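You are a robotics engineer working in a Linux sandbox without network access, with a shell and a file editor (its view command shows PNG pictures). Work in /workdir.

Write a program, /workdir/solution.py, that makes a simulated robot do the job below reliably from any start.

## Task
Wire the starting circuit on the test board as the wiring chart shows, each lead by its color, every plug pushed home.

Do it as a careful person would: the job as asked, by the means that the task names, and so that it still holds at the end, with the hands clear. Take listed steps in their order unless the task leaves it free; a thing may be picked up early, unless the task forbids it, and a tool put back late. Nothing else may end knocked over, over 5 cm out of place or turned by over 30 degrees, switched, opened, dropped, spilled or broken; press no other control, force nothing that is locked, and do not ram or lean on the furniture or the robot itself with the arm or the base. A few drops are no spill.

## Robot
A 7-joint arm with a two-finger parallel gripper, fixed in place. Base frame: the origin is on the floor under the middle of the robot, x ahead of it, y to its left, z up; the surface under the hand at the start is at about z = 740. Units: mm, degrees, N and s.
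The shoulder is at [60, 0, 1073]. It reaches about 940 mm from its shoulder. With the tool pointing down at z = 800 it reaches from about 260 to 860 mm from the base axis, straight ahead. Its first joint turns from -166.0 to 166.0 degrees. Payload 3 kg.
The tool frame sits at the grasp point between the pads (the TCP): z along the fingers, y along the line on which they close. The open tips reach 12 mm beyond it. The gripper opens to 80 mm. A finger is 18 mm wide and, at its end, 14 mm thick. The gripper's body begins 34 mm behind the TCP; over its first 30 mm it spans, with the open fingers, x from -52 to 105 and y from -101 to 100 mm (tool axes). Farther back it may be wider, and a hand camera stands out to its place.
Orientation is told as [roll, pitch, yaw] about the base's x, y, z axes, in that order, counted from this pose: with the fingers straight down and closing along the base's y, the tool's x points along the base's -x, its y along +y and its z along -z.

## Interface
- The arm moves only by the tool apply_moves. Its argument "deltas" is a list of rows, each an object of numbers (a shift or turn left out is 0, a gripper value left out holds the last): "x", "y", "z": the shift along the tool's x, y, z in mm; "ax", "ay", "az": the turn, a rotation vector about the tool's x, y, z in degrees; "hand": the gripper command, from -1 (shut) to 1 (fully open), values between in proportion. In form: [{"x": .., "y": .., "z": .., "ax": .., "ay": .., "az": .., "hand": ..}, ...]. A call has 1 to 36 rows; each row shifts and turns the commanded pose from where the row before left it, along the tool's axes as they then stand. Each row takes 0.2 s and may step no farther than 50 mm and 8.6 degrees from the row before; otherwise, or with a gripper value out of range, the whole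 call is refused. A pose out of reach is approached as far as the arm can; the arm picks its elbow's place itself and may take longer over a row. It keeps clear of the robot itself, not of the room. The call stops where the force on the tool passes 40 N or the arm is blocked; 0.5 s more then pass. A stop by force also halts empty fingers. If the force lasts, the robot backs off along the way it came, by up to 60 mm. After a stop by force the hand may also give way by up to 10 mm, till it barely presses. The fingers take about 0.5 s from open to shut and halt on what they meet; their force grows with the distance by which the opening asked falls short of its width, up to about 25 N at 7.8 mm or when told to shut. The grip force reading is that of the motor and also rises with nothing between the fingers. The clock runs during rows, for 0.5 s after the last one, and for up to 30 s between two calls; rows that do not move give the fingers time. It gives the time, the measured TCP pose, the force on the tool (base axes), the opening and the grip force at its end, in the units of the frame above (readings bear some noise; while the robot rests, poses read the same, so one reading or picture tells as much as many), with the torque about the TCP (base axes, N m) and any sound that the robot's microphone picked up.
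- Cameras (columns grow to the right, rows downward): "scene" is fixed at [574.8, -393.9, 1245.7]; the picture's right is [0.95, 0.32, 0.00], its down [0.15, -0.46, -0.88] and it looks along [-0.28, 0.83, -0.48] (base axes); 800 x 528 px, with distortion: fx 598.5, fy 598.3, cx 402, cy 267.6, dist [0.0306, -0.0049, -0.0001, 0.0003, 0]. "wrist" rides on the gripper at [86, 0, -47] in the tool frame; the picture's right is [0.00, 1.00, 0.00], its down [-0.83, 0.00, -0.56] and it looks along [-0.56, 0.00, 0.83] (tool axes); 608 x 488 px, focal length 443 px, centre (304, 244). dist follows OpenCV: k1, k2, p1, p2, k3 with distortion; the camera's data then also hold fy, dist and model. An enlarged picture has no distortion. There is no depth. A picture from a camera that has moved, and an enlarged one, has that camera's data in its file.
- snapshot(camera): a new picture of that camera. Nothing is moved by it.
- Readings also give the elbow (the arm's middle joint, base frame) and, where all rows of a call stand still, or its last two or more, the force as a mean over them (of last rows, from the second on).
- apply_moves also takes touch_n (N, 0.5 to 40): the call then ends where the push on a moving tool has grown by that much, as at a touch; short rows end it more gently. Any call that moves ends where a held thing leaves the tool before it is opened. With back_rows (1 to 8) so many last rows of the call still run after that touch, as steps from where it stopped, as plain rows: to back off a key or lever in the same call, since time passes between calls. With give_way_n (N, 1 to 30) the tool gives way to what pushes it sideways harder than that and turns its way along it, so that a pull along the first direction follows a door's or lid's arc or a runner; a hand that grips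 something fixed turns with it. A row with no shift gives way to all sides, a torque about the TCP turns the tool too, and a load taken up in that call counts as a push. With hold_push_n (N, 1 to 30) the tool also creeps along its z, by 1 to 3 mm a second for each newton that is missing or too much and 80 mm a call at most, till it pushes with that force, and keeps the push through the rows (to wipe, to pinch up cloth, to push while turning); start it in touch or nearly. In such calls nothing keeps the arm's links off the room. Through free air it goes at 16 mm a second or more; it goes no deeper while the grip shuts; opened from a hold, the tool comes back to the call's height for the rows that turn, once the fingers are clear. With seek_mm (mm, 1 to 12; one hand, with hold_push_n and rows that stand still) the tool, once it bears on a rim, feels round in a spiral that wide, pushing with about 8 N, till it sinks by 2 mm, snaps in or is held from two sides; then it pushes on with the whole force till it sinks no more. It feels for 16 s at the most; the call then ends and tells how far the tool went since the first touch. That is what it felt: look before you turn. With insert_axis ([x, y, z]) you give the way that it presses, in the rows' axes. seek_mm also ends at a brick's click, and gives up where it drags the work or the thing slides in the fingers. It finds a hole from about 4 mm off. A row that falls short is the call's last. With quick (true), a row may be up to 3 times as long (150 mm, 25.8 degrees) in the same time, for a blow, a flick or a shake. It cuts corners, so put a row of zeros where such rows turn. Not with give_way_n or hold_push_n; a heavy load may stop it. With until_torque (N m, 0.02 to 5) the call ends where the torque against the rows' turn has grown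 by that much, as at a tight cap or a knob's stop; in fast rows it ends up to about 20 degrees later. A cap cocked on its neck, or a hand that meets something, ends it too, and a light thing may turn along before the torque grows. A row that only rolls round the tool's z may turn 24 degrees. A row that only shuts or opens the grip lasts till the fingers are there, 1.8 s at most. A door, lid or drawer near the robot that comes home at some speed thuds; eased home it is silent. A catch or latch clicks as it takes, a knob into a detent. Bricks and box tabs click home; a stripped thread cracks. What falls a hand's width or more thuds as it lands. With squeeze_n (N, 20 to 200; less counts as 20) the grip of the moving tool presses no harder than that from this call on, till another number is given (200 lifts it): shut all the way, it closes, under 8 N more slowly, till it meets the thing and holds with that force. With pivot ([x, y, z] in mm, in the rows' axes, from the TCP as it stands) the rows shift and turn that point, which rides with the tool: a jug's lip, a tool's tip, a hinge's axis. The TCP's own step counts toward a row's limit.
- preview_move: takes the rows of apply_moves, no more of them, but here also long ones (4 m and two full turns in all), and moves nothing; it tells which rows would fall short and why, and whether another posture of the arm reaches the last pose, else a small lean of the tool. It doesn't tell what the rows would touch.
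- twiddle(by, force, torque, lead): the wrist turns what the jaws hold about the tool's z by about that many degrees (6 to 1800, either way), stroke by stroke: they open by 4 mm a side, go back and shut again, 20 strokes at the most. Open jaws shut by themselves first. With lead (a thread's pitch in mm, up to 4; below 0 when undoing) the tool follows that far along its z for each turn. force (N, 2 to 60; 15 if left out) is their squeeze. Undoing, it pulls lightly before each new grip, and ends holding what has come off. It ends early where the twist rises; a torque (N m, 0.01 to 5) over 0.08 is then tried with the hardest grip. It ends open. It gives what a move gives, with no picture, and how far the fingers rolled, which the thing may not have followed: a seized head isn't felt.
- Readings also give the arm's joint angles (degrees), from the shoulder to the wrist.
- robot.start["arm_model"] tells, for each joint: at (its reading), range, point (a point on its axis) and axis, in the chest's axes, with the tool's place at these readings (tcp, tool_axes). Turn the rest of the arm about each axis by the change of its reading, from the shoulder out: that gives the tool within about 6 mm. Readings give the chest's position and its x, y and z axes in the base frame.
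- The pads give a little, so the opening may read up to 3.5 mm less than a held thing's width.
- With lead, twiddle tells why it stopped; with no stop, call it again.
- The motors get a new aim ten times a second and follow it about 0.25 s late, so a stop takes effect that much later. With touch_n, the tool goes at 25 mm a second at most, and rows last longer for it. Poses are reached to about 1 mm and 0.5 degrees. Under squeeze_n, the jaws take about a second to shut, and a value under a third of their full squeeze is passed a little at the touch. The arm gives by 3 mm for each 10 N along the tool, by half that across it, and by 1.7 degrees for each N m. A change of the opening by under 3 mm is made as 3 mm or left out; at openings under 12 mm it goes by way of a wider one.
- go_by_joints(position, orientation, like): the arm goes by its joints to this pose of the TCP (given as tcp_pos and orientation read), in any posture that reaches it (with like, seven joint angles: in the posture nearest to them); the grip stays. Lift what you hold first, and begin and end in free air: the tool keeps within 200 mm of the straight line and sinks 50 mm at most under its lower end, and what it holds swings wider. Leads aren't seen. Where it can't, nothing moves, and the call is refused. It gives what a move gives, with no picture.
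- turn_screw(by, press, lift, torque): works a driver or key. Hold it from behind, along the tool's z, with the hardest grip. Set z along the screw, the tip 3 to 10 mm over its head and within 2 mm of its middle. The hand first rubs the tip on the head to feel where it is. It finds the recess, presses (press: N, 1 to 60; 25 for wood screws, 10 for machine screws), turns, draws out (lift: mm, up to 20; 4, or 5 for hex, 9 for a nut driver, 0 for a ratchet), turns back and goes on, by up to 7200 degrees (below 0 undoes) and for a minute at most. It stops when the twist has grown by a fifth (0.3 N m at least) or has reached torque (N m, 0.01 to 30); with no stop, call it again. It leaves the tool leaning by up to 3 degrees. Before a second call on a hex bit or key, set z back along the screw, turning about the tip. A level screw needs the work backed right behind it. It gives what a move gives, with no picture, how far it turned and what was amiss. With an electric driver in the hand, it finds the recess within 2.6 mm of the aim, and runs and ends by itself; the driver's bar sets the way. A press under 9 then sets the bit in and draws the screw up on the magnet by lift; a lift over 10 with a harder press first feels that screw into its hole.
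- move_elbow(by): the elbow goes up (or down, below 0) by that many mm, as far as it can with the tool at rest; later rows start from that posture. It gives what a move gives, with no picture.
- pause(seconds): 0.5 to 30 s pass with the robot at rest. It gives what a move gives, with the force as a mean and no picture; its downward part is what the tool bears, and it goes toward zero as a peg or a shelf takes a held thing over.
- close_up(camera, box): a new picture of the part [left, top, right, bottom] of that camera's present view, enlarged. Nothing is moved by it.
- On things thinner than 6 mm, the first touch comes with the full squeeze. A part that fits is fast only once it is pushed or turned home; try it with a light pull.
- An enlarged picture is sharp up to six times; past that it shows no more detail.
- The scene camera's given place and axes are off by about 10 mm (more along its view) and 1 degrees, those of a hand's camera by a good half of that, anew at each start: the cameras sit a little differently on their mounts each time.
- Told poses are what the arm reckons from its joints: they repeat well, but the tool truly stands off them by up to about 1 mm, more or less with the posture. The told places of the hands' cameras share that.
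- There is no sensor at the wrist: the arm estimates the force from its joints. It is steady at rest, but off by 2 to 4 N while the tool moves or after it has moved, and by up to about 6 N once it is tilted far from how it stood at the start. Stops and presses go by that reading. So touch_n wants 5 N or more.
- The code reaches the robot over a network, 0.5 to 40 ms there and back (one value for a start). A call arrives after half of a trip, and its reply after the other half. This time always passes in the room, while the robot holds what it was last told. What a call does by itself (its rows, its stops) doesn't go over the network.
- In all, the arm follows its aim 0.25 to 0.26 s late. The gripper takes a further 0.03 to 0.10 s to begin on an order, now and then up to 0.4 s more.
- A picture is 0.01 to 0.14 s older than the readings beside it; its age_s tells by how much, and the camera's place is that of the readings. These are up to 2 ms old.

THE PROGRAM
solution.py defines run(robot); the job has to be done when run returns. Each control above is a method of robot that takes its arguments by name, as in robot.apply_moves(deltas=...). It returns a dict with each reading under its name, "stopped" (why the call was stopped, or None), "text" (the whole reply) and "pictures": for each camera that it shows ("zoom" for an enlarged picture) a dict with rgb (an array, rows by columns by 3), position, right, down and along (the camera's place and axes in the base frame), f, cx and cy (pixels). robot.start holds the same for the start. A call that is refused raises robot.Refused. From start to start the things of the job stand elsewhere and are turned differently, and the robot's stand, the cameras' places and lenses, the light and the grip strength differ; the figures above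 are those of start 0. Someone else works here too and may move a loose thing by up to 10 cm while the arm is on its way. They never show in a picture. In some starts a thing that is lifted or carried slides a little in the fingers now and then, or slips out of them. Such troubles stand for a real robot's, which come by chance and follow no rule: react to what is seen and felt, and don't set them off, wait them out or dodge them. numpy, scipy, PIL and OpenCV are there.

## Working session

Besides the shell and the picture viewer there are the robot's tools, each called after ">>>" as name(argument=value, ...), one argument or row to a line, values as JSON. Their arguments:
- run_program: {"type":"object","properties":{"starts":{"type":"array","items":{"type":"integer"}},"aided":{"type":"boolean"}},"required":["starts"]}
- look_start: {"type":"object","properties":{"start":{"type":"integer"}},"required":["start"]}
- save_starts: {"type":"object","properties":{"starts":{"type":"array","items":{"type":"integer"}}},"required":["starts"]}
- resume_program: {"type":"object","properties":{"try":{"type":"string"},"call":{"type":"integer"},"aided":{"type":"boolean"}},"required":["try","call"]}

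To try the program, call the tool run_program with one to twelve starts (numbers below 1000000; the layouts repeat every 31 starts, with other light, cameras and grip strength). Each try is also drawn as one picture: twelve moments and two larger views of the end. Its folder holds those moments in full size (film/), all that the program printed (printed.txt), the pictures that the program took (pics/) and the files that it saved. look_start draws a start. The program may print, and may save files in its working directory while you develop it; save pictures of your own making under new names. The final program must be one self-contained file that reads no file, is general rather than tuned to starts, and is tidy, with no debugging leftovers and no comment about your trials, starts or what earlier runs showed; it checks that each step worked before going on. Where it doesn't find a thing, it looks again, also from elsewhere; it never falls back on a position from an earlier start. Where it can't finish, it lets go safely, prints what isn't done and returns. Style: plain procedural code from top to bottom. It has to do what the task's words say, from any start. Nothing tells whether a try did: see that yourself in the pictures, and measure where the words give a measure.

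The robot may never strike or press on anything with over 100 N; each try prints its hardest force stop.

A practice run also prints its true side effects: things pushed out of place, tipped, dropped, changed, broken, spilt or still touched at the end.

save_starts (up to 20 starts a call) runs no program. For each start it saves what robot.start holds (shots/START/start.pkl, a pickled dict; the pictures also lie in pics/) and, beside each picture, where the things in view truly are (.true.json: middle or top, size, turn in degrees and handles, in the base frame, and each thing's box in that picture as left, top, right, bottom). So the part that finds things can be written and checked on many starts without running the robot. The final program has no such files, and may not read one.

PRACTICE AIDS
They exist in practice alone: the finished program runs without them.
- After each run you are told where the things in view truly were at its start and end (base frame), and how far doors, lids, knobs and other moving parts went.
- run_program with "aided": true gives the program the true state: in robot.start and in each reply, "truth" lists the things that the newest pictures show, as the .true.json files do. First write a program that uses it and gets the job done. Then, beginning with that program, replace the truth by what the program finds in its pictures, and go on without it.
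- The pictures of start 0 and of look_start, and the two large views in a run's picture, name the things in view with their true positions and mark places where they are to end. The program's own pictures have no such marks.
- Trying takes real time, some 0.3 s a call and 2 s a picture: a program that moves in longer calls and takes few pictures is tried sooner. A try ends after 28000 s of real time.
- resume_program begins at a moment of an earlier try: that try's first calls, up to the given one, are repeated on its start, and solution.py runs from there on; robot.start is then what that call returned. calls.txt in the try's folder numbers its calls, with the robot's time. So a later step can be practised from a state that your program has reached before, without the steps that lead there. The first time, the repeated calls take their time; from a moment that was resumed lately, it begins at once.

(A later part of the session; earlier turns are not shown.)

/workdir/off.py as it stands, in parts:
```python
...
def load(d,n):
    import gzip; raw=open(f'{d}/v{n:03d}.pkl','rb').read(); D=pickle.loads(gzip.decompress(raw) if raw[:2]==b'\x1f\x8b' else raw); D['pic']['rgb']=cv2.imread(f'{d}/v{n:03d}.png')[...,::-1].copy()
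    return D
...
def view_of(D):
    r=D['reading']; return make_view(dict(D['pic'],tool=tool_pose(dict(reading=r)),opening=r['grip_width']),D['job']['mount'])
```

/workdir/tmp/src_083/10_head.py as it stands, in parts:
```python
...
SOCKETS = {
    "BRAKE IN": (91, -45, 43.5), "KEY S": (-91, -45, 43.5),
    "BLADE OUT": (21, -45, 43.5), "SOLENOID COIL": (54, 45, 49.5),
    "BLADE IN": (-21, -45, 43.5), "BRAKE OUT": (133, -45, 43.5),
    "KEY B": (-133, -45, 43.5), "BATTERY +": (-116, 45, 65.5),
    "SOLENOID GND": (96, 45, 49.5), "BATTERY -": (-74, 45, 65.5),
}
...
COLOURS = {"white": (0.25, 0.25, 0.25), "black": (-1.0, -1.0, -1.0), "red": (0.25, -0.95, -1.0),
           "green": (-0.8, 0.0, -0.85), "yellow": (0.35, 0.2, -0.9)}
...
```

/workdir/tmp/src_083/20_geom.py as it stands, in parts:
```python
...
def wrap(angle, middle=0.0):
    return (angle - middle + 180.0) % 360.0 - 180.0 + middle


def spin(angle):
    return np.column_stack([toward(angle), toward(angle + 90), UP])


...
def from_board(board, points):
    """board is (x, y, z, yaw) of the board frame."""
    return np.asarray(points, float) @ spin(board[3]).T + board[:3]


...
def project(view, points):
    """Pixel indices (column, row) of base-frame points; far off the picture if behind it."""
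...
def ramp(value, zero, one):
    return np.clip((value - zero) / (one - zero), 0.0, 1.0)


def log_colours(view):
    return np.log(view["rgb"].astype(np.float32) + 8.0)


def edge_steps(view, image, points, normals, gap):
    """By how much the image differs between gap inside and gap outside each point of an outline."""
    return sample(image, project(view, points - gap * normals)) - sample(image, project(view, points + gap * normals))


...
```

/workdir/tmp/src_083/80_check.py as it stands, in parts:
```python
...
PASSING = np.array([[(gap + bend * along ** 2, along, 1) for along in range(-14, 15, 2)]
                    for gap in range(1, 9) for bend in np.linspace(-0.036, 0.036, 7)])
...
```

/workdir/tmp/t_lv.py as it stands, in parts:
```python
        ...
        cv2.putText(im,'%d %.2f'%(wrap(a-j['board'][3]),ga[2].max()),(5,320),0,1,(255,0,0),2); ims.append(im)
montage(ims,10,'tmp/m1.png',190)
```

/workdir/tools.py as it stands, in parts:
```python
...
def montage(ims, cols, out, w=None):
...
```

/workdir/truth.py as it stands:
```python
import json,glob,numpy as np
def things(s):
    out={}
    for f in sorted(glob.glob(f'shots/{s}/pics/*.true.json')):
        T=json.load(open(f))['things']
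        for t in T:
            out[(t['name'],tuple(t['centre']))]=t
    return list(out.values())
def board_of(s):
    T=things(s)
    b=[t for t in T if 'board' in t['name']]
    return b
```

```bash
cd /workdir && cat src/70_act.py src/90_run.py
```

```text
# ---------------------------------------------------------------- taking and laying down

def holding(job):
    return 8.5 < job["reading"]["grip_width"] < 17.5


def settle(job, goal, step=10.0):
    """Moves to goal and takes out what is left of the arm's error."""
    arrived = move(job, goal, step=step)
    for _ in range(2):
        if arrived and np.linalg.norm(goal[0] - tool_pose(job)[0]) > 0.5:
            arrived = move(job, goal)
    return arrived


def two_views(job, pose, opening):
    """Views from a place beside pose and from pose, where the hand then is; None if it cannot get there."""
    sides = [(pose[0] + side * toward(pose[1] + 90) + 20 * UP, *pose[1:]) for side in (-55, 55)]
    side = max(sides, key=lambda side: min(room_at(job, fixed_solids(job), *side, opening)))
    if not travel(job, side, opening=opening):
        return None
    first = photograph(job)
    return [first, photograph(job)] if move(job, pose) else None


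def look_closely(job, colour, plug, pose, opening):
    """Measures a plug from close by; None if it no longer lies there."""
    views = two_views(job, pose, opening)
    if views is None:
        return None
    near = [seen for seen in find_plugs(job, views[1], bench_maps(job, views[1]), colour, plug, 30)
            if np.linalg.norm(seen[:3] - plug[:3]) < 14 and abs(wrap(seen[3] - plug[3])) < 20]
    if not near:
        dbg("take: not seen")  # DBG
        return None
    score, fitted = fit_plug(views, near[0])
    dbg("   close", score, to_board(job["board"], fitted[:3]), wrap(fitted[3] - job["board"][3]), "rise", fitted[4])  # DBG
    if "truth" in job["robot"].start:  # DBG
        T = min((x for x in job["robot"].snapshot(camera="wrist")["truth"] if "plug" in x["name"]), key=lambda x: np.linalg.norm(x["centre"] - fitted[:3]))  # DBG
        dbg("   true ", (T["centre"] - fitted[:3]) @ spin(fitted[3]), T["centre"][2], T.get("tilt"), T.get("foot_top_z"))  # DBG
    fitted[4] *= abs(fitted[4]) > 3
    resting = job["board"][2] + 6 - 0.21 * min(fitted[4], 0)
    fitted[2] = max(resting, fitted[2] - 1)
    return fitted if score > 0.35 else near[0]


def take(job, colour, plug, grip=PLUGGING):
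    """Grips a plug; gives the grasp, or None."""
    found = look_closely(job, colour, plug, look_pose(grasp_of(job, plug, grip)), 26)
    if found is not None:
        grasp = grasp_of(job, found, grip)
        if move(job, raised(grasp, 22)) and move(job, raised(grasp, 5), step=6) and settle(job, grasp, 2.0):
            set_grip(job, 0)
            if holding(job):
                job["loose"][colour] = [old for old in job["loose"][colour] if np.linalg.norm(old[:3] - plug[:3]) > 8]
                return grasp
        dbg("take: missed", job["reading"]["grip_width"])  # DBG
        set_grip(job, 26)
        shift(job, 40 * UP)
    job["missed"].append((plug[:3], grip))
    return None


def take_cable(job, colour):
    """Grips a lead by a clear stretch of its cable; gives the grip, or None."""
    for (rough, grip), _ in zip(cable_grasps(job, colour), range(4)):
        job["missed"].append((rough[:3], grip))
        views = two_views(job, look_pose(grasp_of(job, rough, grip)), 26)
        score, stretch = fit_cable(job, views, colour, rough) if views else (0.0, None)
        dbg("cable", score, stretch, grip)  # DBG
        if score > 0.4:
            grasp = raised(grasp_of(job, stretch, grip), -4)
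            if move(job, raised(grasp, 22), opening=14) and move(job, grasp, step=5) and 1.5 < set_grip(job, 0) < 24:
                return squared(grip)
            set_grip(job, 26)
            shift(job, 40 * UP)
    return None


def put_down(job, place):
    """Lowers the held plug to place, or until it bears, and lets go."""
    if move(job, raised(place, 12), step=15):
        move(job, raised(place, 0.5), step=3, touch_n=8)
    set_grip(job, 24)
    shift(job, 50 * UP, step=15)


def shift_plug(job, colour, plug, grip, spot):
    """Lays a plug at another spot of the bench."""
    job["tried"].append(spot[:3])
    start, place = take(job, colour, plug, grip), grasp_of(job, spot, squared(grip))
    if start is not None:
        line = to_board(job["board"], np.linspace(start[0], place[0], 30))
        height = 130 if inside(PLATE, line, 45).any() else 35
        move(job, raised(start, height), raised(place, height), step=20)
        put_down(job, place)
        job["loose"][colour].append(spot)


def hang(job):
    """Lifts the held plug till its whole lead hangs clear."""
    position, heading, tilt = tool_state(job)
    swing = swing_of(position, heading, tilt)
    top = np.append(position[:2], job["board"][2] + HANG) - 0.8 * tilt * toward(heading)
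    top[:2] *= min(1.0, 620 / np.linalg.norm(top[:2]))
    midway = swung(top - (HANG - 250) * UP, swing, 0.2 * tilt)
    return move(job, (position + 50 * UP, heading, tilt), midway, swung(top, swing, 0), step=25)


def lay_lead(job, hover, lane):
    """Lands the hanging plug in a lane and goes on to above hover.  The hand comes down on its camera side
    of the socket if there is room, so that it pushes a cable that arches over the socket to its other side."""
    ways = ([headed_like(hover, np.append(hover[0][:2], job["board"][2] + 200) + back * toward(hover[1]), -10),
             headed_like(hover, hover[0] + 45 * UP + back * toward(hover[1]), -30)] for back in (60, 40, 20, 0))
    way = next((way for way in ways if min(min(room_at(job, fixed_solids(job), *goal, 12)) for goal in way) > 8), [])
    dbg("way", [to_board(job["board"], goal[0]).round().tolist() for goal in way])  # DBG
    return carry(job, landing_pose(job, hover, lane)) and move(job, *way, raised(hover, 45), step=15)


def arch(job, grasp, socket, hover, veer):
    """Goals from a grasp to above hover.  The plug rises far out, turned by veer about the socket of its lead,
    so that the cable is lifted rather than dragged under the board's fittings; then it passes high over that socket."""
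    anchor = from_board(job["board"], SOCKETS[socket])
    root, out = anchor + 40 * UP, toward(bearing(grasp[0] - anchor) + veer)
    radius, swing = TETHER - 35, swing_of(*grasp)
    far = np.append(anchor[:2], job["board"][2]) + np.clip(np.linalg.norm((grasp[0] - anchor)[:2]), 215, 260) * out
    rising = [swung(far + 70 * UP, swing, 40), swung(far + 190 * UP, swing, 28)]
    span = min(np.linalg.norm((hover[0] - anchor)[:2]), 0.9 * radius)
    top = np.append(hover[0][:2], root[2] + np.sqrt(radius ** 2 - span ** 2))
    return [raised(grasp, 30), *[goal for goal in rising if min(room_at(job, fixed_solids(job), *goal, 12)) > 4],
            swung(root + (radius + 20) * 0.707 * (out + UP), swing, 15), swung(root + radius * UP, swing, 0),
            headed_like(hover, top, 0)]


def carry_over(job, grasp, socket, hover):
    """Carries a lead's second plug to above hover, and tries to one side and the other if the cable catches.

    Gives the way that it took, or None with the plug back above the grasp.
    """
    for veer in (0, -35, 35):
        way = arch(job, grasp, socket, hover, veer)
        if move(job, *way[:-1], step=22, touch_n=14):
            return way if move(job, way[-1], step=22) else None
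        dbg("snag", veer)  # DBG
        dbg_scene(job, "snag")  # DBG
        below = [goal for goal in way[1:-1] if goal[0][2] < tool_pose(job)[0][2] - 10]
        if not holding(job) or not move(job, *below[::-1], way[0], step=22):
            break
    return None


# ---------------------------------------------------------------- plugging in

IN_HAND = [244, 278, 404, 438]  # the part of the wrist picture that shows a held plug


def push(job, home, rim):
    """Pushes the pin down, and once it is in the hole rocks the plug upright wherever it jams.

    Ends with the load taken off: (snapped, depth reached).
    """
    def depth():
        return home[0][2] + PIN - tool_pose(job)[0][2]

    job["heard"], asked, goal = "", depth(), rim + 4
    side, sides, sway = (tool_pose(job)[0] - home[0]) @ toward(home[1]), [0.5, 3.0, -2.0, 5.0, -4.0, 0.5], 0.0
    for count in range(12):
        done = shift(job, (asked - goal) * UP + sway * toward(home[1]), step=2)
        asked, sway = goal if done else depth(), 0.0
        jammed = asked - depth() > 3
        dbg("   step", (tool_pose(job)[0] - home[0]) @ toward(home[1]), depth(), asked)  # DBG
        on_rim = depth() < rim + (2.3 if count else 0.6)
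        if "snap" in job["heard"] or not done or depth() > PIN + 4 or on_rim or jammed and not sides:
            break
        if jammed and count:
            sway = sides.pop(0) - side
            side += sway
        goal = rim + 6 if depth() < rim + 2.3 else depth() + 5.5 + 0.2 * count
    reached = depth()
    dbg("probe", (tool_pose(job)[0] - home[0]) @ spin(tool_state(job)[1]), "asked", asked, job["heard"], job["reading"]["force"])  # DBG
    shift(job, max(0.0, asked - reached) * UP, step=3)
    return "snap" in job["heard"], reached


def push_further(job):
    """Pushes the held plug down until it stops, takes the load off and gives how far it sank."""
    start, asked, sunk = tool_pose(job)[0][2], 0.0, 0.0
    while asked - sunk < 5.5 and sunk < PIN and shift(job, (asked - sunk - 7.5) * UP, step=1.5):
        asked, sunk = sunk + 7.5, start - tool_pose(job)[0][2]
    shift(job, max(0.0, asked - sunk) * UP, step=3)
    dbg("further", sunk, job["heard"])  # DBG
    return sunk


def wiggle(job, socket):
    """Frees a pin that has wedged in its hole: pushes on it while the hand leans to and fro about it."""
    start = tool_pose(job)[0][2]
    if shift(job, -6.5 * UP, step=2):
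        position, axes = tool_pose(job)
        pin = axes.T @ (from_board(job["board"], SOCKETS[socket]) - 5 * UP - position)
        if send(job, [{"ay": turn} for turn in (-2, -2, 0, 2, 2, 2, 2, 0, -2, -2)], pivot=pin.tolist()):
            shift(job, max(0.0, 6.5 - start + tool_pose(job)[0][2]) * UP, step=3)
    dbg("regrip", start - tool_pose(job)[0][2])  # DBG


def push_home(job, socket, home, pitch):
    """Feels for the hole, each miss ruling out the places near it, and pushes the plug in until it snaps.

    home is the pose at which a straight plug would be seated; pitch is how far the plug is turned in the fingers.
    """
    heading, misses = home[1], []
    along, across = np.meshgrid(np.arange(-12, 9.1, 0.25), np.arange(-3.5, 3.6, 0.25))
    holes = home[0] + along[..., None] * toward(heading) + across[..., None] * toward(heading + 90)
    belief = np.exp(-0.5 * ((along + 0.6 + 0.45 * pitch) / 1.6) ** 2)
    belief += 0.2 * np.exp(-0.5 * ((along + 0.9 + 0.2 * pitch) / 3.6) ** 2)
    belief *= np.exp(-0.5 * (across / 0.6) ** 2) + 0.15 * np.exp(-0.5 * (across / 1.5) ** 2)
    for _ in range(10):
        aim = holes.reshape(-1, 3)[cv2.GaussianBlur(belief, (0, 0), 3.5).argmax()]
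        if not settle(job, (aim + (PIN + 2.5) * UP, *home[1:])) or not holding(job):
            return False
        snapped, depth = push(job, home, min(misses, default=0.3 + 0.005 * pitch ** 2))
        if not snapped and depth > 7:
            wiggle(job, socket)
        if holding(job) and (snapped or depth > 7):
            push_further(job)
        if snapped or depth > 5:
            return "snap" in job["heard"]
        misses.append(depth)
        miss = np.linalg.norm((holes - tool_pose(job)[0])[..., :2], axis=2)
        belief = cv2.GaussianBlur(belief * (0.03 + ramp(miss, 1.0, 2.0)), (0, 0), 1.0)
        shift(job, max(1.0, depth + 2.5) * UP, step=5)
    return False


def insert(job, socket, heading):
    """From above a socket, sees how the plug sits in the fingers and pushes it home; else it comes back up."""
    hover = seat_pose(job, socket, heading, NOMINAL_HOLD, HOVER)
    high = fit_hold(photograph(job, IN_HAND))
    dbg("high", *high)  # DBG
    if move(job, hover, step=15) and holding(job):
        low = fit_hold(photograph(job, IN_HAND))
        score, hold = high if high[0] > low[0] + 0.03 and low[0] < 0.94 else low
        dbg("hold", score, hold, "low", *low)  # DBG
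        dbg_scene(job, "hover " + socket)  # DBG
        if score > 0.7 and hold[0] > 15.5:
            # The fingers centre a plug, so the sideways offset that all holds share is the camera's.
            job["offsets"].append(hold[1])
            home = seat_pose(job, socket, heading, hold - [0, np.median(job["offsets"]), 0, 0])
            if push_home(job, socket, home, hold[3]):
                job["seated"][socket] = heading
                return True
    if holding(job):
        shift(job, (hover[0][2] - tool_pose(job)[0][2]) * UP, step=6)
    else:
        let_go(job)
    return False


def escapes(job, pose):
    """Ways out of a cable that has caught the hand on its way up from pose, the likeliest first.

    A level pull tells of a loop round the camera, which stays behind if the hand rises away from it;
    a downward pull tells of a cable over the back of the hand, which slides off if the hand leans forward.
    """
    def at(ahead, aside, up, tilt):
        return swung(pose[0] + spin(pose[1]) @ [ahead, aside, up], swing_of(*pose), tilt)

    away = [[at(10, 0, 55, -48), at(-50, aside, 85, -48)] for aside in (0, 40, -40)]
    leaning = [[at(ahead, aside, 60, 45)] for ahead, aside in ((80, 0), (60, 50), (60, -50))]
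    first, second = (away, leaning) if (toward(pose[1]) - UP) @ job["reading"]["force"] < 0 else (leaning, away)
    return first[:2] + second + first[2:]


def let_go(job):
    """Opens and draws the hand back, out from under the cable, before it rises; it feels for a cable that catches."""
    def lift_off(goal):
        height = max(goal[0][2], job["board"][2] + CRUISE + 30)
        top = headed_like(goal, np.append(goal[0][:2], height), max(goal[2], -20))
        return move(job, goal, top, step=12, touch_n=9) or not job["reading"]["stopped"]

    set_grip(job, 23)
    pose, back = tool_state(job), -tool_pose(job)[1][:, 2]
    backed = [(pose[0] + length * back, *pose[1:]) for length in (125, 105, 85, 60, 35)]
    chart = [chart_solid(job["chart"])]
    if lift_off(next((goal for goal in backed[:3] if min(room_at(job, chart, *goal, 23)) > 8), backed[3])):
        return
    for way in escapes(job, pose):
        dbg("hooked", to_board(job["board"], way[-1][0]), way[-1][2]); dbg_scene(job, "hooked")  # DBG
        move(job, backed[-1], step=6, touch_n=20)
        if move(job, *way, step=6, touch_n=14) and lift_off(way[-1]):
            return
    dbg("stuck"); dbg_scene(job, "stuck")  # DBG
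    for _ in range(4):
        if shift(job, (job["board"][2] + HANG - tool_pose(job)[0][2]) * UP, step=5, touch_n=30):
            break


def lay_aside(job, colour, grip, near):
    """Lays the lead in the hand out straight on a free part of the bench."""
    job["loose"][colour] = []
    plan = plan_laying(job, colour, grip, near)
    dbg("aside", grip, plan and (to_board(job["board"], plan[1][:3]).round().tolist(), round(wrap(plan[1][3] - job["board"][3]))))  # DBG
    if plan is None:
        shift(job, (job["board"][2] + 15 - tool_pose(job)[0][2]) * UP, step=5, touch_n=8)
        let_go(job)
        return
    landing, spot = plan
    job["tried"].append(spot[:3])
    job["loose"][colour], place = [spot], grasp_of(job, spot, grip)
    if hang(job) and carry(job, landing):
        move(job, raised(place, 80), step=18)
    put_down(job, raised(place, 2))


def clear_lead(job, colour, seen):
    """Takes a loose lead in any way there is room for, and lays it where a plug can be taken for plugging in."""
    plate = [board_solid(job["board"], PLATE)]
    for plug, _ in sorted(seen, key=lambda sight: (sight[1] >= CLUTTER, -distance_to(plate, sight[0][None, :3])[0])):
        for grip in usable_grips(job, plug, MOVING, -1.0)[:1]:
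            if take(job, colour, plug, grip):
                lay_aside(job, colour, squared(grip), plug[:3])
            return True
    grip = take_cable(job, colour)
    if grip:
        lay_aside(job, colour, grip, tool_pose(job)[0])
    return grip is not None


def seat_first(job, colour, plan):
    """Plugs in the held plug of a lead that is free at its other end, and leaves that end in its lane."""
    socket, heading, lane = plan
    dbg("plan", socket, heading - job["board"][3], lane - job["board"][3])  # DBG
    spot = lane_spot(job, socket, lane, LANE)
    job["loose"][colour], job["lane"] = [spot], lane
    hover = seat_pose(job, socket, heading, NOMINAL_HOLD, HOVER)
    if hang(job) and lay_lead(job, hover, lane) and insert(job, socket, heading):
        let_go(job)
    elif holding(job):
        job["balked"].append((socket, heading))
        lay_aside(job, colour, PLUGGING, spot[:3])


def seat_second(job, colour, plug, anchor):
    """Plugs in the free plug of a lead whose other plug is seated; if that fails, lays it back."""
    socket = next(name for name in job["circuit"][colour] if name != anchor)
    values = heading_values(job, socket, job["seated"])
    grasp = take(job, colour, plug) if values else None
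    if grasp is None:
        return
    # The cable falls away from the hand, and is out of the way in front of the board.
    onward = bearing(np.subtract(SOCKETS[socket], SOCKETS[anchor]))
    behind = 4 * toward(job["board"][3] + 90) + 2 * toward(job["board"][3] + onward)
    heading, job["lane"] = max(values, key=lambda heading: values[heading] + behind @ toward(heading)), None
    dbg("plan", socket, heading - job["board"][3], values[heading])  # DBG
    hover = seat_pose(job, socket, heading, NOMINAL_HOLD, HOVER)
    way = carry_over(job, grasp, anchor, hover)
    if way:
        raise_elbow(job)
        if move(job, raised(hover, 45), step=22) and insert(job, socket, heading):
            let_go(job)
            dbg_scene(job, "done")  # DBG
        elif holding(job):
            job["balked"].append((socket, heading))
            move(job, raised(hover, 45), *way[::-1], step=22)
    if socket not in job["seated"] and holding(job):
        put_down(job, raised(grasp, 2))
        job["loose"][colour] = [plug]


def unplug(job, socket):
    """Pulls a seated plug out, gripped as for plugging in; True if the hand then holds it."""
    values, before = heading_values(job, socket, job["seated"]), job["seated"][socket]
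    heading = max(values, key=lambda heading: values[heading] - 0.05 * abs(wrap(heading - before)), default=before)
    seat = seat_pose(job, socket, heading, NOMINAL_HOLD)
    behind = seat[0] - 60 * attitude(*seat[1:])[:, 2], *seat[1:]
    if travel(job, headed_like(seat, seat[0] + 200 * UP, -10), opening=27):
        raise_elbow(job)
        if move(job, behind, step=15) and move(job, seat, step=8):
            set_grip(job, 0)
            if holding(job) and shift(job, HOVER * UP, step=4) and holding(job):
                del job["seated"][socket]
                job["popped"] = False
                return True
    job["balked"].append((socket, heading))
    let_go(job)
    return False


def start_over(job, colour, socket):
    """Pulls a lead's only seated plug out and lays the lead anew."""
    dbg("unplug", socket)  # DBG
    if unplug(job, socket):
        job["failed"] += [] if job["lane"] is None else [(socket, job["lane"])]
        plan = plan_lead(job, colour)
        if plan:
            seat_first(job, colour, plan)
        else:
            lay_aside(job, colour, PLUGGING, tool_pose(job)[0])


def empty_sockets(job, colour):
    return [name for name in job["circuit"][colour] if name not in job["seated"]]


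def wire(job, colour):
    """Plugs in both ends of a lead, looking afresh before each step; stops early if a plug is heard to pop out."""
    job["tried"], job["missed"], job["lane"], stalled = [], [], None, 0
    for _ in range(12):
        empty = empty_sockets(job, colour)
        if not empty or job["popped"]:
            return
        anchor = next((name for name in job["circuit"][colour] if name not in empty), None)
        goal = from_board(job["board"], SOCKETS[empty[0]])
        seen = survey(job, colour, len(empty))
        seen.sort(key=lambda sight: sight[1] + 0.02 * np.linalg.norm(sight[0][:3] - goal))
        dbg("== wire", colour, empty, [round(way) for _, way in seen], "t", job["reading"]["t"])  # DBG
        ready = [plug for plug, blocked in seen if blocked < CLUTTER and usable_grips(job, plug, [PLUGGING])]
        stalled = stalled + 1 if anchor else 0
        if anchor and ready and stalled < 6:
            seat_second(job, colour, ready[0], anchor)
        elif anchor:
            plan = plan_shift(job, seen[0][0], anchor) if seen and stalled < 4 else None
            dbg("shift", plan and (to_board(job["board"], seen[0][0][:3]).round().tolist(), round(wrap(seen[0][0][3] - job["board"][3])), plan[0], to_board(job["board"], plan[1][:3]).round().tolist(), round(wrap(plan[1][3] - job["board"][3]))))  # DBG
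            if plan:
                shift_plug(job, colour, seen[0][0], *plan)
            else:
                start_over(job, colour, anchor)
                stalled = 0
        elif ready:
            plan = plan_lead(job, colour)
            if plan is None:
                return
            if take(job, colour, ready[0]):
                seat_first(job, colour, plan)
        elif not clear_lead(job, colour, seen):
            return

# ---------------------------------------------------------------- the job

def new_job(robot):
    """What is known of the robot and the room; the board, the chart and the circuit are added once found."""
    start = robot.start
    job = {
        "robot": robot, "reading": start,
        "heard": "", "popped": False,  # sounds since the last push began; whether a plug was heard to come out
        "mount": np.zeros(6),  # correction to the wrist camera's place
        "offsets": [],  # how far off the fingers' middle each held plug was seen
        "map": {name: np.zeros(MAP.shape[:2], bool) for name in ("wood", *COLOURS)},
        "top": np.zeros(MAP.shape[:2], bool),  # cells of the map where the bench top has been seen
        "loose": {colour: [] for colour in COLOURS},  # plugs on the bench
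        "seated": {},  # filled sockets, each with the hand's heading there
        "balked": [], "failed": [],  # headings and lanes that did not work, each with its socket
        "missed": [], "tried": [], "lane": None,  # for the lead at hand: missed grips, spots used, and its lane
    }
    job["shoulder"] = np.add(start["chest position"], start["arm_model"]["point"][0])
    job["limits"] = np.array(start["arm_model"]["range"])
    position, axes = tool_pose(job)
    wrist = start["pictures"]["wrist"]
    job["eye"], job["gaze"] = axes.T @ (wrist["position"] - position), axes.T @ wrist["along"]
    return job


def wire_all(job):
    """Wires lead after lead and checks the board; gives the sockets whose plugs may not be home."""
    for station in from_board(job["board"], STATIONS[:3]):
        view = look_down(job, station, 450)
        if view is not None:
            map_bench(job, view, bench_maps(job, view))
    failures, doubtful = dict.fromkeys(COLOURS, 0), None
    for _ in range(20):
        todo = [colour for colour in job["circuit"] if empty_sockets(job, colour) and failures[colour] < 3]
        if todo and not job["popped"]:
            colour, doubtful = min(todo, key=failures.get), None
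            wire(job, colour)
            failures[colour] += bool(empty_sockets(job, colour)) and not job["popped"]
        elif doubtful is None or job["popped"]:
            doubtful = check_board(job)
        else:
            break
    return list(job["seated"]) if doubtful is None else doubtful


def run(robot):
    job = new_job(robot)
    if not (locate_board(job) and locate_chart(job)):
        print("Nothing is wired: the board or the chart was not found.")
        return
    doubtful = wire_all(job)
    state = tool_state(job)
    rise(job, headed_like(state, np.append(state[0][:2], job["board"][2] + 340), 0.0))
    dbg_scene(job, "end")  # DBG
    empty = [name for name in SOCKETS if name not in job["seated"]]
    if empty or doubtful:
        print("Not done. Empty sockets:", ", ".join(empty) or "none")
        print("Plugs that may not be home:", ", ".join(doubtful) or "none")
    else:
        print("All five leads are wired and every plug is home.")
```

```bash
cd /workdir && cat off.py src/15_dbg.py mkres.py final.py tmp/pl.sh; ls -d runs/07* runs/08*; for d in runs/07* runs/08*; do echo $d; grep -h "cable side\|rake" $d/log.txt 2>/dev/null | head -8; done
```

```text
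from tools import *
from truth import *
import time
for f in sorted(glob.glob('src/*.py')):
    if 'dbg' not in f: exec(open(f).read())
import os
def dbg(*a): os.environ.get("V") and print(*[np.round(x, 2).tolist() if isinstance(x, (np.ndarray, float, np.floating)) else x for x in a])
def load(d,n):
    import gzip; raw=open(f'{d}/v{n:03d}.pkl','rb').read(); D=pickle.loads(gzip.decompress(raw) if raw[:2]==b'\x1f\x8b' else raw); D['pic']['rgb']=cv2.imread(f'{d}/v{n:03d}.png')[...,::-1].copy()
    return D
def count(d): return len(glob.glob(d+'/v*.pkl'))
def view_of(D):
    r=D['reading']; return make_view(dict(D['pic'],tool=tool_pose(dict(reading=r)),opening=r['grip_width']),D['job']['mount'])
import gzip, pickle, time  # DBG
DBG = {"n": 0, "log": open("log.txt", "w")}  # DBG
def dbg(*a):  # DBG
    print(*[np.round(x, 2).tolist() if isinstance(x, (np.ndarray, float, np.floating)) else x for x in a], file=DBG["log"], flush=True)  # DBG
def dbg_move(job, rows, options):  # DBG
    r = job["reading"]; p, h, t = tool_state(job)  # DBG
    dbg("   mv t=%.1f n=%d" % (r["t"], len(rows)), np.round(to_board(job["board"], p) if "board" in job else p, 1), "sw %.0f tilt %.0f" % (swing_of(p, h, t), t), "F", r["force"], "w", r["grip_width"], np.round(r["joint angles"]).astype(int).tolist(), r.get("heard", ""), (r["stopped"] or "")[:90])  # DBG
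    if job["seated"] and len(rows) > 2: dbg_truth(job)  # DBG
def dbg_truth(job, show=False):  # DBG
    if "truth" not in job["robot"].start: return  # DBG
    T = job["robot"].snapshot(camera="scene")["truth"]  # DBG
    old = DBG.setdefault("z", {})  # DBG
    for x in T:  # DBG
        if "chart" in x["name"]:  # DBG
            if np.linalg.norm(np.subtract(DBG.setdefault("chart", x["centre"]), x["centre"])) > 2: dbg("CHART MOVED", DBG["chart"], x["centre"]); DBG["chart"] = x["centre"]  # DBG
    for name in job["seated"]:  # DBG
        colour = next(c for c in COLOURS if name in job["circuit"][c]); home = from_board(job["board"], SOCKETS[name]); home[2] = 740 + SOCKETS[name][2] + 7.5  # DBG
        x = min((x for x in T if colour in x["name"] and "plug" in x["name"]), key=lambda x: np.linalg.norm(x["centre"] - home), default=None)  # DBG
        if x is None or np.linalg.norm(x["centre"] - home) > 38:  # DBG
            if show: dbg("TRUE", name, "unseen")  # DBG
            continue  # DBG
        z = (x["centre"][2] + sum(x["foot_top_z"])) / 3 - home[2]  # DBG
        if show: dbg("TRUE", name, z, x["yaw"], x.get("tilt"))  # DBG
        elif abs(z - old.get(name, 0)) > 0.9: dbg("LIFT", name, z); old[name] = z; dbg_scene(job, "lift " + name)  # DBG
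def dbg_picture(job, picture):  # DBG
    DBG["n"] += 1  # DBG
    truth = None  # DBG
    gzip.open("v%03d.pkl" % DBG["n"], "wb", 1).write(pickle.dumps(dict(pic={k: v for k, v in picture.items() if k != "rgb"}, reading={k: v for k, v in job["reading"].items() if k != "pictures"}, job={k: v for k, v in job.items() if k in ("board", "mount", "chart", "circuit", "seated", "loose", "grasp", "shoulder", "limits", "map", "top")})))  # DBG
    cv2.imwrite("v%03d.png" % DBG["n"], picture["rgb"][..., ::-1])  # DBG
    dbg("   pic", DBG["n"])  # DBG
def dbg_scene(job, label):  # DBG
    if "scene" not in DBG:  # DBG
        view = make_view(job["robot"].start["pictures"]["scene"])  # DBG
        px = project(view, from_board(job["board"], [(u, v, z) for u in (-400, 400) for v in (-150, 100) for z in (0, 300)]))  # DBG
        DBG["scene"] = [int(max(0, px[:, 0].min())), int(max(0, px[:, 1].min())), int(min(799, px[:, 0].max())), int(min(527, px[:, 1].max()))]  # DBG
    DBG["s"] = DBG.get("s", 0) + 1  # DBG
    im = job["robot"].close_up(camera="scene", box=DBG["scene"])["pictures"]["zoom"]["rgb"][..., ::-1].copy()  # DBG
    cv2.putText(im, "%d %s" % (DBG["s"], label), (8, 28), 0, 0.9, (255, 255, 0), 2)  # DBG
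    cv2.imwrite("s%03d.jpg" % DBG["s"], im)  # DBG
    dbg("   scene", DBG["s"], label)  # DBG
DROP = 0.0  # DBG
def dbg_drop(job, rows, options):  # DBG
    rng = DBG.setdefault("rng", np.random.default_rng(int(abs(job["board"][0] * 1000)) if "board" in job else 0)) if DROP and "circuit" in job else None  # DBG
    if rng is None or len(rows) < 6 or not holding(job) or job["reading"]["grip_force"] < 10 or DBG.get("drops", 0) >= 2: return False  # DBG
    if sum(np.linalg.norm([r.get(k, 0) for k in "xyz"]) for r in rows) < 60 or rng.random() > DROP: return False  # DBG
    DBG["drops"] = DBG.get("drops", 0) + 1; robot = job["robot"]  # DBG
    robot.apply_moves(deltas=rows[:rng.integers(2, min(len(rows), 36))]); robot.apply_moves(deltas=[{"hand": -0.2}]); robot.apply_moves(deltas=[{}] * 5)  # DBG
    job["reading"] = dict(robot.apply_moves(deltas=[{"hand": -1}]), stopped="INJECTED: the held thing left the tool")  # DBG
    dbg_move(job, rows, options); dbg_scene(job, "dropped")  # DBG
    return True  # DBG
# mkres.py RUNDIR PIC 'code' : solution.py that restores the job as at that picture and runs code
from off import *
d,n,code=sys.argv[1],int(sys.argv[2]),sys.argv[3]
j=load(d,n)['job']
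import base64,zlib
s=''.join(open(f).read() for f in sorted(glob.glob('src/*.py')))
j['limits']=np.array(j['limits'])
first=load(d,1); r=first['reading']; p,a=tool_pose(dict(reading=r)); j['eye'],j['gaze']=a.T@(first['pic']['position']-p),a.T@first['pic']['along']
def plain(x):
    if isinstance(x,np.ndarray): return ('nd',x.tolist(),str(x.dtype))
    if isinstance(x,dict): return {k:plain(v) for k,v in x.items()}
    if isinstance(x,list): return [plain(v) for v in x]
    return float(x) if isinstance(x,np.floating) else x
blob=base64.b64encode(zlib.compress(pickle.dumps(plain(j),2))).decode()
s+=f'''
def run(robot):
    import base64,zlib
    def back(x):
        if isinstance(x,tuple) and x and x[0]=='nd': return np.array(x[1],x[2])
        if isinstance(x,dict): return {{k:back(v) for k,v in x.items()}}
        if isinstance(x,list): return [back(v) for v in x]
        return x
    job=dict(robot=robot,reading=robot.start,heard="",popped=False,failed=[],balked=[],missed=[],tried=[],lane=None)
    job.update(back(pickle.loads(zlib.decompress(base64.b64decode("{blob}")))))
    robot.start.setdefault("pictures",{{}}).update(robot.snapshot(camera="scene")["pictures"])
'''+''.join('    '+l+'\n' for l in code.split('\n'))
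open('solution.py','w').write(s)
# final.py : solution.py without the debugging lines
import glob,re,ast
s=''.join(open(f).read().strip('\n')+'\n\n\n' for f in sorted(glob.glob('src/*.py')) if 'dbg' not in f)
s='\n'.join(l for l in s.split('\n') if not l.endswith('# DBG')).rstrip('\n')+'\n'
assert 'dbg' not in s.lower()
t=ast.parse(s)
used={n.id for n in ast.walk(t) if isinstance(n,ast.Name) and isinstance(n.ctx,ast.Load)}
top=[n.name for n in t.body if isinstance(n,ast.FunctionDef)]+[x.id for n in t.body if isinstance(n,ast.Assign) for g in n.targets for x in ast.walk(g) if isinstance(x,ast.Name)]+[a.asname or a.name for n in t.body if isinstance(n,(ast.Import,ast.ImportFrom)) for a in n.names]
print('unused top:',[n for n in top if n not in used and n!='run'])
import builtins
for f in t.body:
    if isinstance(f,ast.FunctionDef):
        st={n.id for n in ast.walk(f) if isinstance(n,ast.Name) and isinstance(n.ctx,ast.Store)}|{a.arg for n in ast.walk(f) if isinstance(n,(ast.FunctionDef,ast.Lambda)) for a in n.args.args+[x for x in (n.args.vararg,n.args.kwarg) if x]}|{n.name for n in ast.walk(f) if isinstance(n,ast.FunctionDef) and n is not f}
        ld={n.id for n in ast.walk(f) if isinstance(n,ast.Name) and isinstance(n.ctx,ast.Load)}
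        if st-ld-{'_'}: print('unused in',f.name,st-ld-{'_'})
        if ld-st-set(top)-set(dir(builtins)): print('undefined in',f.name,ld-st-set(top)-set(dir(builtins)))
        if st&set(top): print('shadows in',f.name,st&set(top))
open('solution.py','w').write(s)
print(len(s.split('\n')),'lines;',sum(len(l)>120 for l in s.split('\n')),'over 120')
d=$(ls -d runs/*_start$1 | tail -1); grep -E "check |from above|pressed|pop|rake|cable side|stopped|hooked" $d/log.txt | sed -E "s/'([A-Z])[A-Z]+ /'\1/g; s/'//g" | cut -c1-210
runs/070_start146
runs/071_start146
runs/072_start146
runs/073_start146
runs/074_start146
runs/075_start72
runs/076_start26
runs/077_start15
runs/078_start15
runs/079_start72
runs/080_start146
runs/081_start146
runs/082_start72
runs/083_start146
runs/070_start146
cable side BRAKE OUT 254.91 0.25
cable side BRAKE OUT 254.91 0.23
cable side BRAKE OUT 114.91 0.24
cable side BRAKE OUT 114.91 0.26
cable side BRAKE OUT 114.91 0.27
runs/071_start146
runs/072_start146
runs/073_start146
runs/074_start146
cable side 190 0.93 [0.27, 0.27, 0.16, 0.93, 0.19]
rake -125.09 [[144.0, -44.0, 81.0], [120.0, -79.0, 81.0]]
runs/075_start72
cable side 290 0.78 [0.42, 0.38, 0.16, 0.78, 0.24]
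rake -24.79 [[19.0, -34.0, 81.0], [57.0, -52.0, 81.0]]
runs/076_start26
cable side 50 0.65 [0.24, 0.29, 0.23, 0.65, 0.18]
rake 95.0 [[126.0, -53.0, 81.0], [122.0, -11.0, 81.0]]
runs/077_start15
runs/078_start15
cable side 50 0.79 [0.79, 0.34, 0.16, 0.11, 0.22]
rake 140.04 [[-63.0, 47.0, 103.0], [-95.0, 74.0, 103.0]]
runs/079_start72
cable side 260 0.46 [0.37, 0.35, 0.16, 0.46, 0.23]
rake -54.79 [[24.0, -34.0, 81.0], [48.0, -69.0, 81.0]]
cable side 130 0.41 [0.41, 0.34, 0.16, 0.39, 0.23]
rake 175.21 [[32.0, -41.0, 81.0], [-2.0, -17.0, 81.0]]
runs/080_start146
cable side 200 0.73 [0.21, 0.35, 0.15, 0.73, 0.2]
rake -115.09 [[142.0, -44.0, 81.0], [125.0, -82.0, 81.0]]
cable side 190 0.8 [0.26, 0.37, 0.17, 0.8, 0.19]
rake -125.09 [[144.0, -45.0, 81.0], [120.0, -79.0, 81.0]]
runs/081_start146
cable side 200 0.72 [0.24, 0.33, 0.15, 0.72, 0.17]
rake -115.09 [[143.0, -43.0, 81.0], [125.0, -81.0, 81.0]]
rake -115.09 [[126.0, -35.0, 81.0], [109.0, -73.0, 81.0]]
runs/082_start72
cable side 280 0.46 [0.36, 0.31, 0.15, 0.46, 0.24]
rake -34.79 [[21.0, -34.0, 82.0], [55.0, -58.0, 82.0]]
rake -34.79 [[10.0, -49.0, 82.0], [45.0, -72.0, 82.0]]
runs/083_start146
cable side 70 [0.45] 21
cable side 110 [0.58] 75
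cable side 240 [0.85] 35
cable side 170 [0.25] 34
cable side 280 [0.33, 0.56, 0.6, 0.6, 0.83] 53
rake -35.09 [[133.0, -33.0, 81.0], [167.0, -58.0, 81.0]]
rake -35.09 [[122.0, -48.0, 81.0], [157.0, -72.0, 81.0]]
```

```bash
cd /workdir && for d in runs/074_start146 runs/075_start72 runs/076_start26 runs/078_start15 runs/079_start72 runs/080_start146 runs/081_start146 runs/082_start72 runs/083_start146; do echo $d; grep -n "   pic\|cable side" $d/log.txt | grep -B1 "cable side" | tr '\n' ' ' | cut -c1-700; echo; done; cat tools.py
```

```text
runs/074_start146
321:   pic 111 322:cable side 190 0.93 [0.27, 0.27, 0.16, 0.93, 0.19] 

runs/075_start72
440:   pic 166 441:cable side 290 0.78 [0.42, 0.38, 0.16, 0.78, 0.24] 

runs/076_start26
280:   pic 111 281:cable side 50 0.65 [0.24, 0.29, 0.23, 0.65, 0.18] 

runs/078_start15
278:   pic 109 279:cable side 50 0.79 [0.79, 0.34, 0.16, 0.11, 0.22] 

runs/079_start72
280:   pic 111 281:cable side 260 0.46 [0.37, 0.35, 0.16, 0.46, 0.23] -- 459:   pic 168 460:cable side 130 0.41 [0.41, 0.34, 0.16, 0.39, 0.23] 

runs/080_start146
305:   pic 111 306:cable side 200 0.73 [0.21, 0.35, 0.15, 0.73, 0.2] -- 482:   pic 168 483:cable side 190 0.8 [0.26, 0.37, 0.17, 0.8, 0.19] 

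runs/081_start146
310:   pic 111 311:cable side 200 0.72 [0.24, 0.33, 0.15, 0.72, 0.17] 

runs/082_start72
280:   pic 111 281:cable side 280 0.46 [0.36, 0.31, 0.15, 0.46, 0.24] 

runs/083_start146
124:   pic 55 127:cable side 70 [0.45] 21 143:cable side 110 [0.58] 75 161:cable side 240 [0.85] 35 -- 300:   pic 110 303:cable side 170 [0.25] 34 316:   pic 111 317:cable side 280 [0.33, 0.56, 0.6, 0.6, 0.83] 53 

import cv2, numpy as np, pickle, json, glob, sys
def montage(ims, cols, out, w=None):
    if w: ims=[cv2.resize(i,(w,int(i.shape[0]*w/i.shape[1])),interpolation=cv2.INTER_AREA) for i in ims]
    H=max(i.shape[0] for i in ims); W=max(i.shape[1] for i in ims)
    rows=(len(ims)+cols-1)//cols
    M=np.zeros((rows*H,cols*W,3),np.uint8)
    for k,i in enumerate(ims):
        if i.ndim==2: i=cv2.cvtColor(i,cv2.COLOR_GRAY2BGR)
        M[k//cols*H:k//cols*H+i.shape[0],k%cols*W:k%cols*W+i.shape[1]]=i
    cv2.imwrite(out,M)
```

```bash
cd /workdir && cat > t_pass.py <<'E'
from off import *
cases=[('074_start146',111,'BRAKE OUT'),('075_start72',166,'BLADE OUT'),('076_start26',111,'BRAKE OUT'),('078_start15',109,'BATTERY -'),('079_start72',111,'BLADE OUT'),('079_start72',168,'BLADE OUT'),('080_start146',111,'BRAKE OUT'),('080_start146',168,'BRAKE OUT'),('081_start146',111,'BRAKE OUT'),('082_start72',111,'BLADE OUT'),('083_start146',111,'BRAKE OUT')]
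def table(view,mouth,blur,gap,off=1.9):
    lines = mouth + [PASSING @ spin(turn).T for turn in range(0, 360, 10)]
    hues = np.array([np.subtract(COLOURS[name], 0.9 * np.mean(COLOURS[name])) for name in COLOURS])
    image = cv2.GaussianBlur(log_colours(view), (0, 0), blur) @ hues.T / np.linalg.norm(hues, axis=1)
    normals = np.cross(np.gradient(lines, axis=2), lines - view["eye"])
    normals /= np.linalg.norm(normals, axis=3, keepdims=True)
    steps = [edge_steps(view, image, lines + off * outward, outward, gap) for outward in (normals, -normals)]
    return ramp(np.minimum(*steps), 0.1, 0.5).mean(2),lines
ims=[]
for d,n,s in cases:
    D=load('runs/'+d,n); v=view_of(D); b=D['job']['board']; mouth=from_board(b,SOCKETS[s])
    out=[]
    for blur,gap in ((.8,1.4),(1,1)):
        t,lines=table(v,mouth,blur,gap)
        out.append(' '.join('%s %.2f@%d'%(c[0],t[...,k].max(),wrap(t[...,k].max(1).argmax()*10-b[3])) for k,c in enumerate(COLOURS)))
    print(d,n,' | '.join(out))
    t,lines=table(v,mouth,.8,1.4)
    i,j,k=np.unravel_index(t.argmax(),t.shape)
    c=project(v,mouth).astype(int); im=v['rgb'][...,::-1]
    im=cv2.copyMakeBorder(im,80,80,80,80,0)[c[1]:c[1]+160,c[0]:c[0]+160]
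    im=cv2.resize(im,None,fx=2.5,fy=2.5,interpolation=cv2.INTER_CUBIC)
    for p in project(v,lines[i,j]): cv2.circle(im,tuple(((p-c+80+.5)*2.5).astype(int)),1,(255,0,255),-1)
    ims.append(im)
montage(ims,4,'tmp/m1.png')
E
python t_pass.py
```

```text
074_start146 111 w 0.35@14 b 0.25@-75 r 0.26@4 g 1.00@-125 y 0.30@4 | w 0.27@14 b 0.27@-155 r 0.16@-125 g 0.93@-125 y 0.19@4
075_start72 166 w 0.47@15 b 0.58@-24 r 0.23@45 g 0.98@-24 y 0.35@-114 | w 0.42@25 b 0.38@-84 r 0.16@-74 g 0.78@-24 y 0.24@-94
076_start26 111 w 0.28@14 b 0.36@94 r 0.31@-95 g 0.86@94 y 0.31@-65 | w 0.24@-15 b 0.29@84 r 0.23@94 g 0.65@94 y 0.18@-65
078_start15 109 w 0.81@140 b 0.47@140 r 0.24@-59 g 0.12@-109 y 0.29@-59 | w 0.79@140 b 0.34@140 r 0.16@-59 g 0.11@-109 y 0.22@-59
079_start72 111 w 0.44@-174 b 0.44@-24 r 0.20@105 g 0.51@-54 y 0.33@-124 | w 0.37@175 b 0.35@-24 r 0.16@105 g 0.46@-54 y 0.23@-114
079_start72 168 w 0.42@175 b 0.43@-14 r 0.21@125 g 0.47@-54 y 0.34@135 | w 0.41@175 b 0.34@-24 r 0.16@-94 g 0.39@-44 y 0.23@-114
080_start146 111 w 0.30@-5 b 0.49@-115 r 0.26@24 g 0.86@-125 y 0.29@4 | w 0.21@-155 b 0.35@-115 r 0.15@34 g 0.73@-115 y 0.20@24
080_start146 168 w 0.31@4 b 0.38@-115 r 0.26@14 g 0.97@-125 y 0.28@-5 | w 0.26@14 b 0.37@-105 r 0.17@-125 g 0.80@-125 y 0.19@14
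081_start146 111 w 0.30@-155 b 0.43@-115 r 0.26@34 g 0.93@-125 y 0.30@24 | w 0.24@-155 b 0.33@-115 r 0.15@44 g 0.72@-115 y 0.17@34
082_start72 111 w 0.47@165 b 0.35@-34 r 0.20@135 g 0.52@-44 y 0.34@145 | w 0.36@-154 b 0.31@-4 r 0.15@105 g 0.46@-34 y 0.24@155
083_start146 111 w 0.33@174 b 0.56@-25 r 0.60@-45 g 0.60@-115 y 0.83@-35 | w 0.28@-5 b 0.36@-25 r 0.32@-55 g 0.51@-115 y 0.53@-45
```

View /workdir/tmp/m1.png

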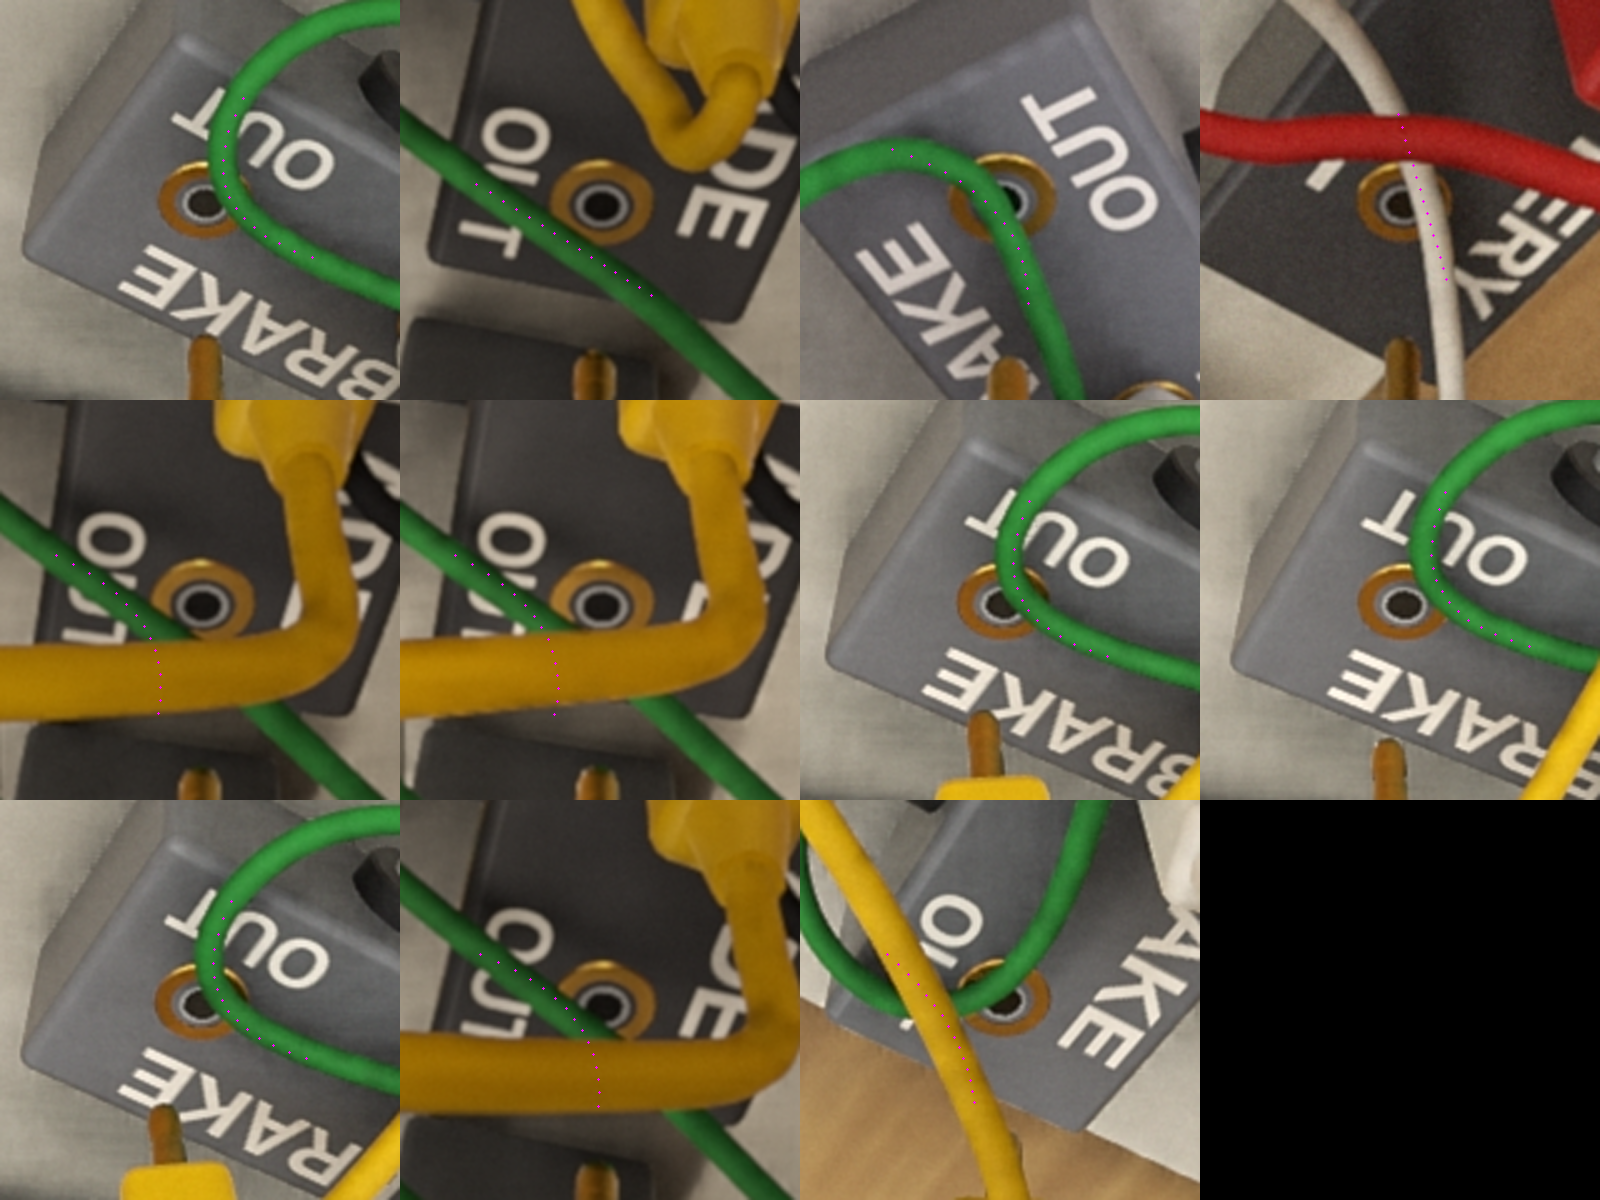

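```bash
cd /workdir && python final.py && cp solution.py tmp/solution_084.py
```

```text
unused top: []
undefined in move {'opening', 'step'}
1757 lines; 0 over 120
```

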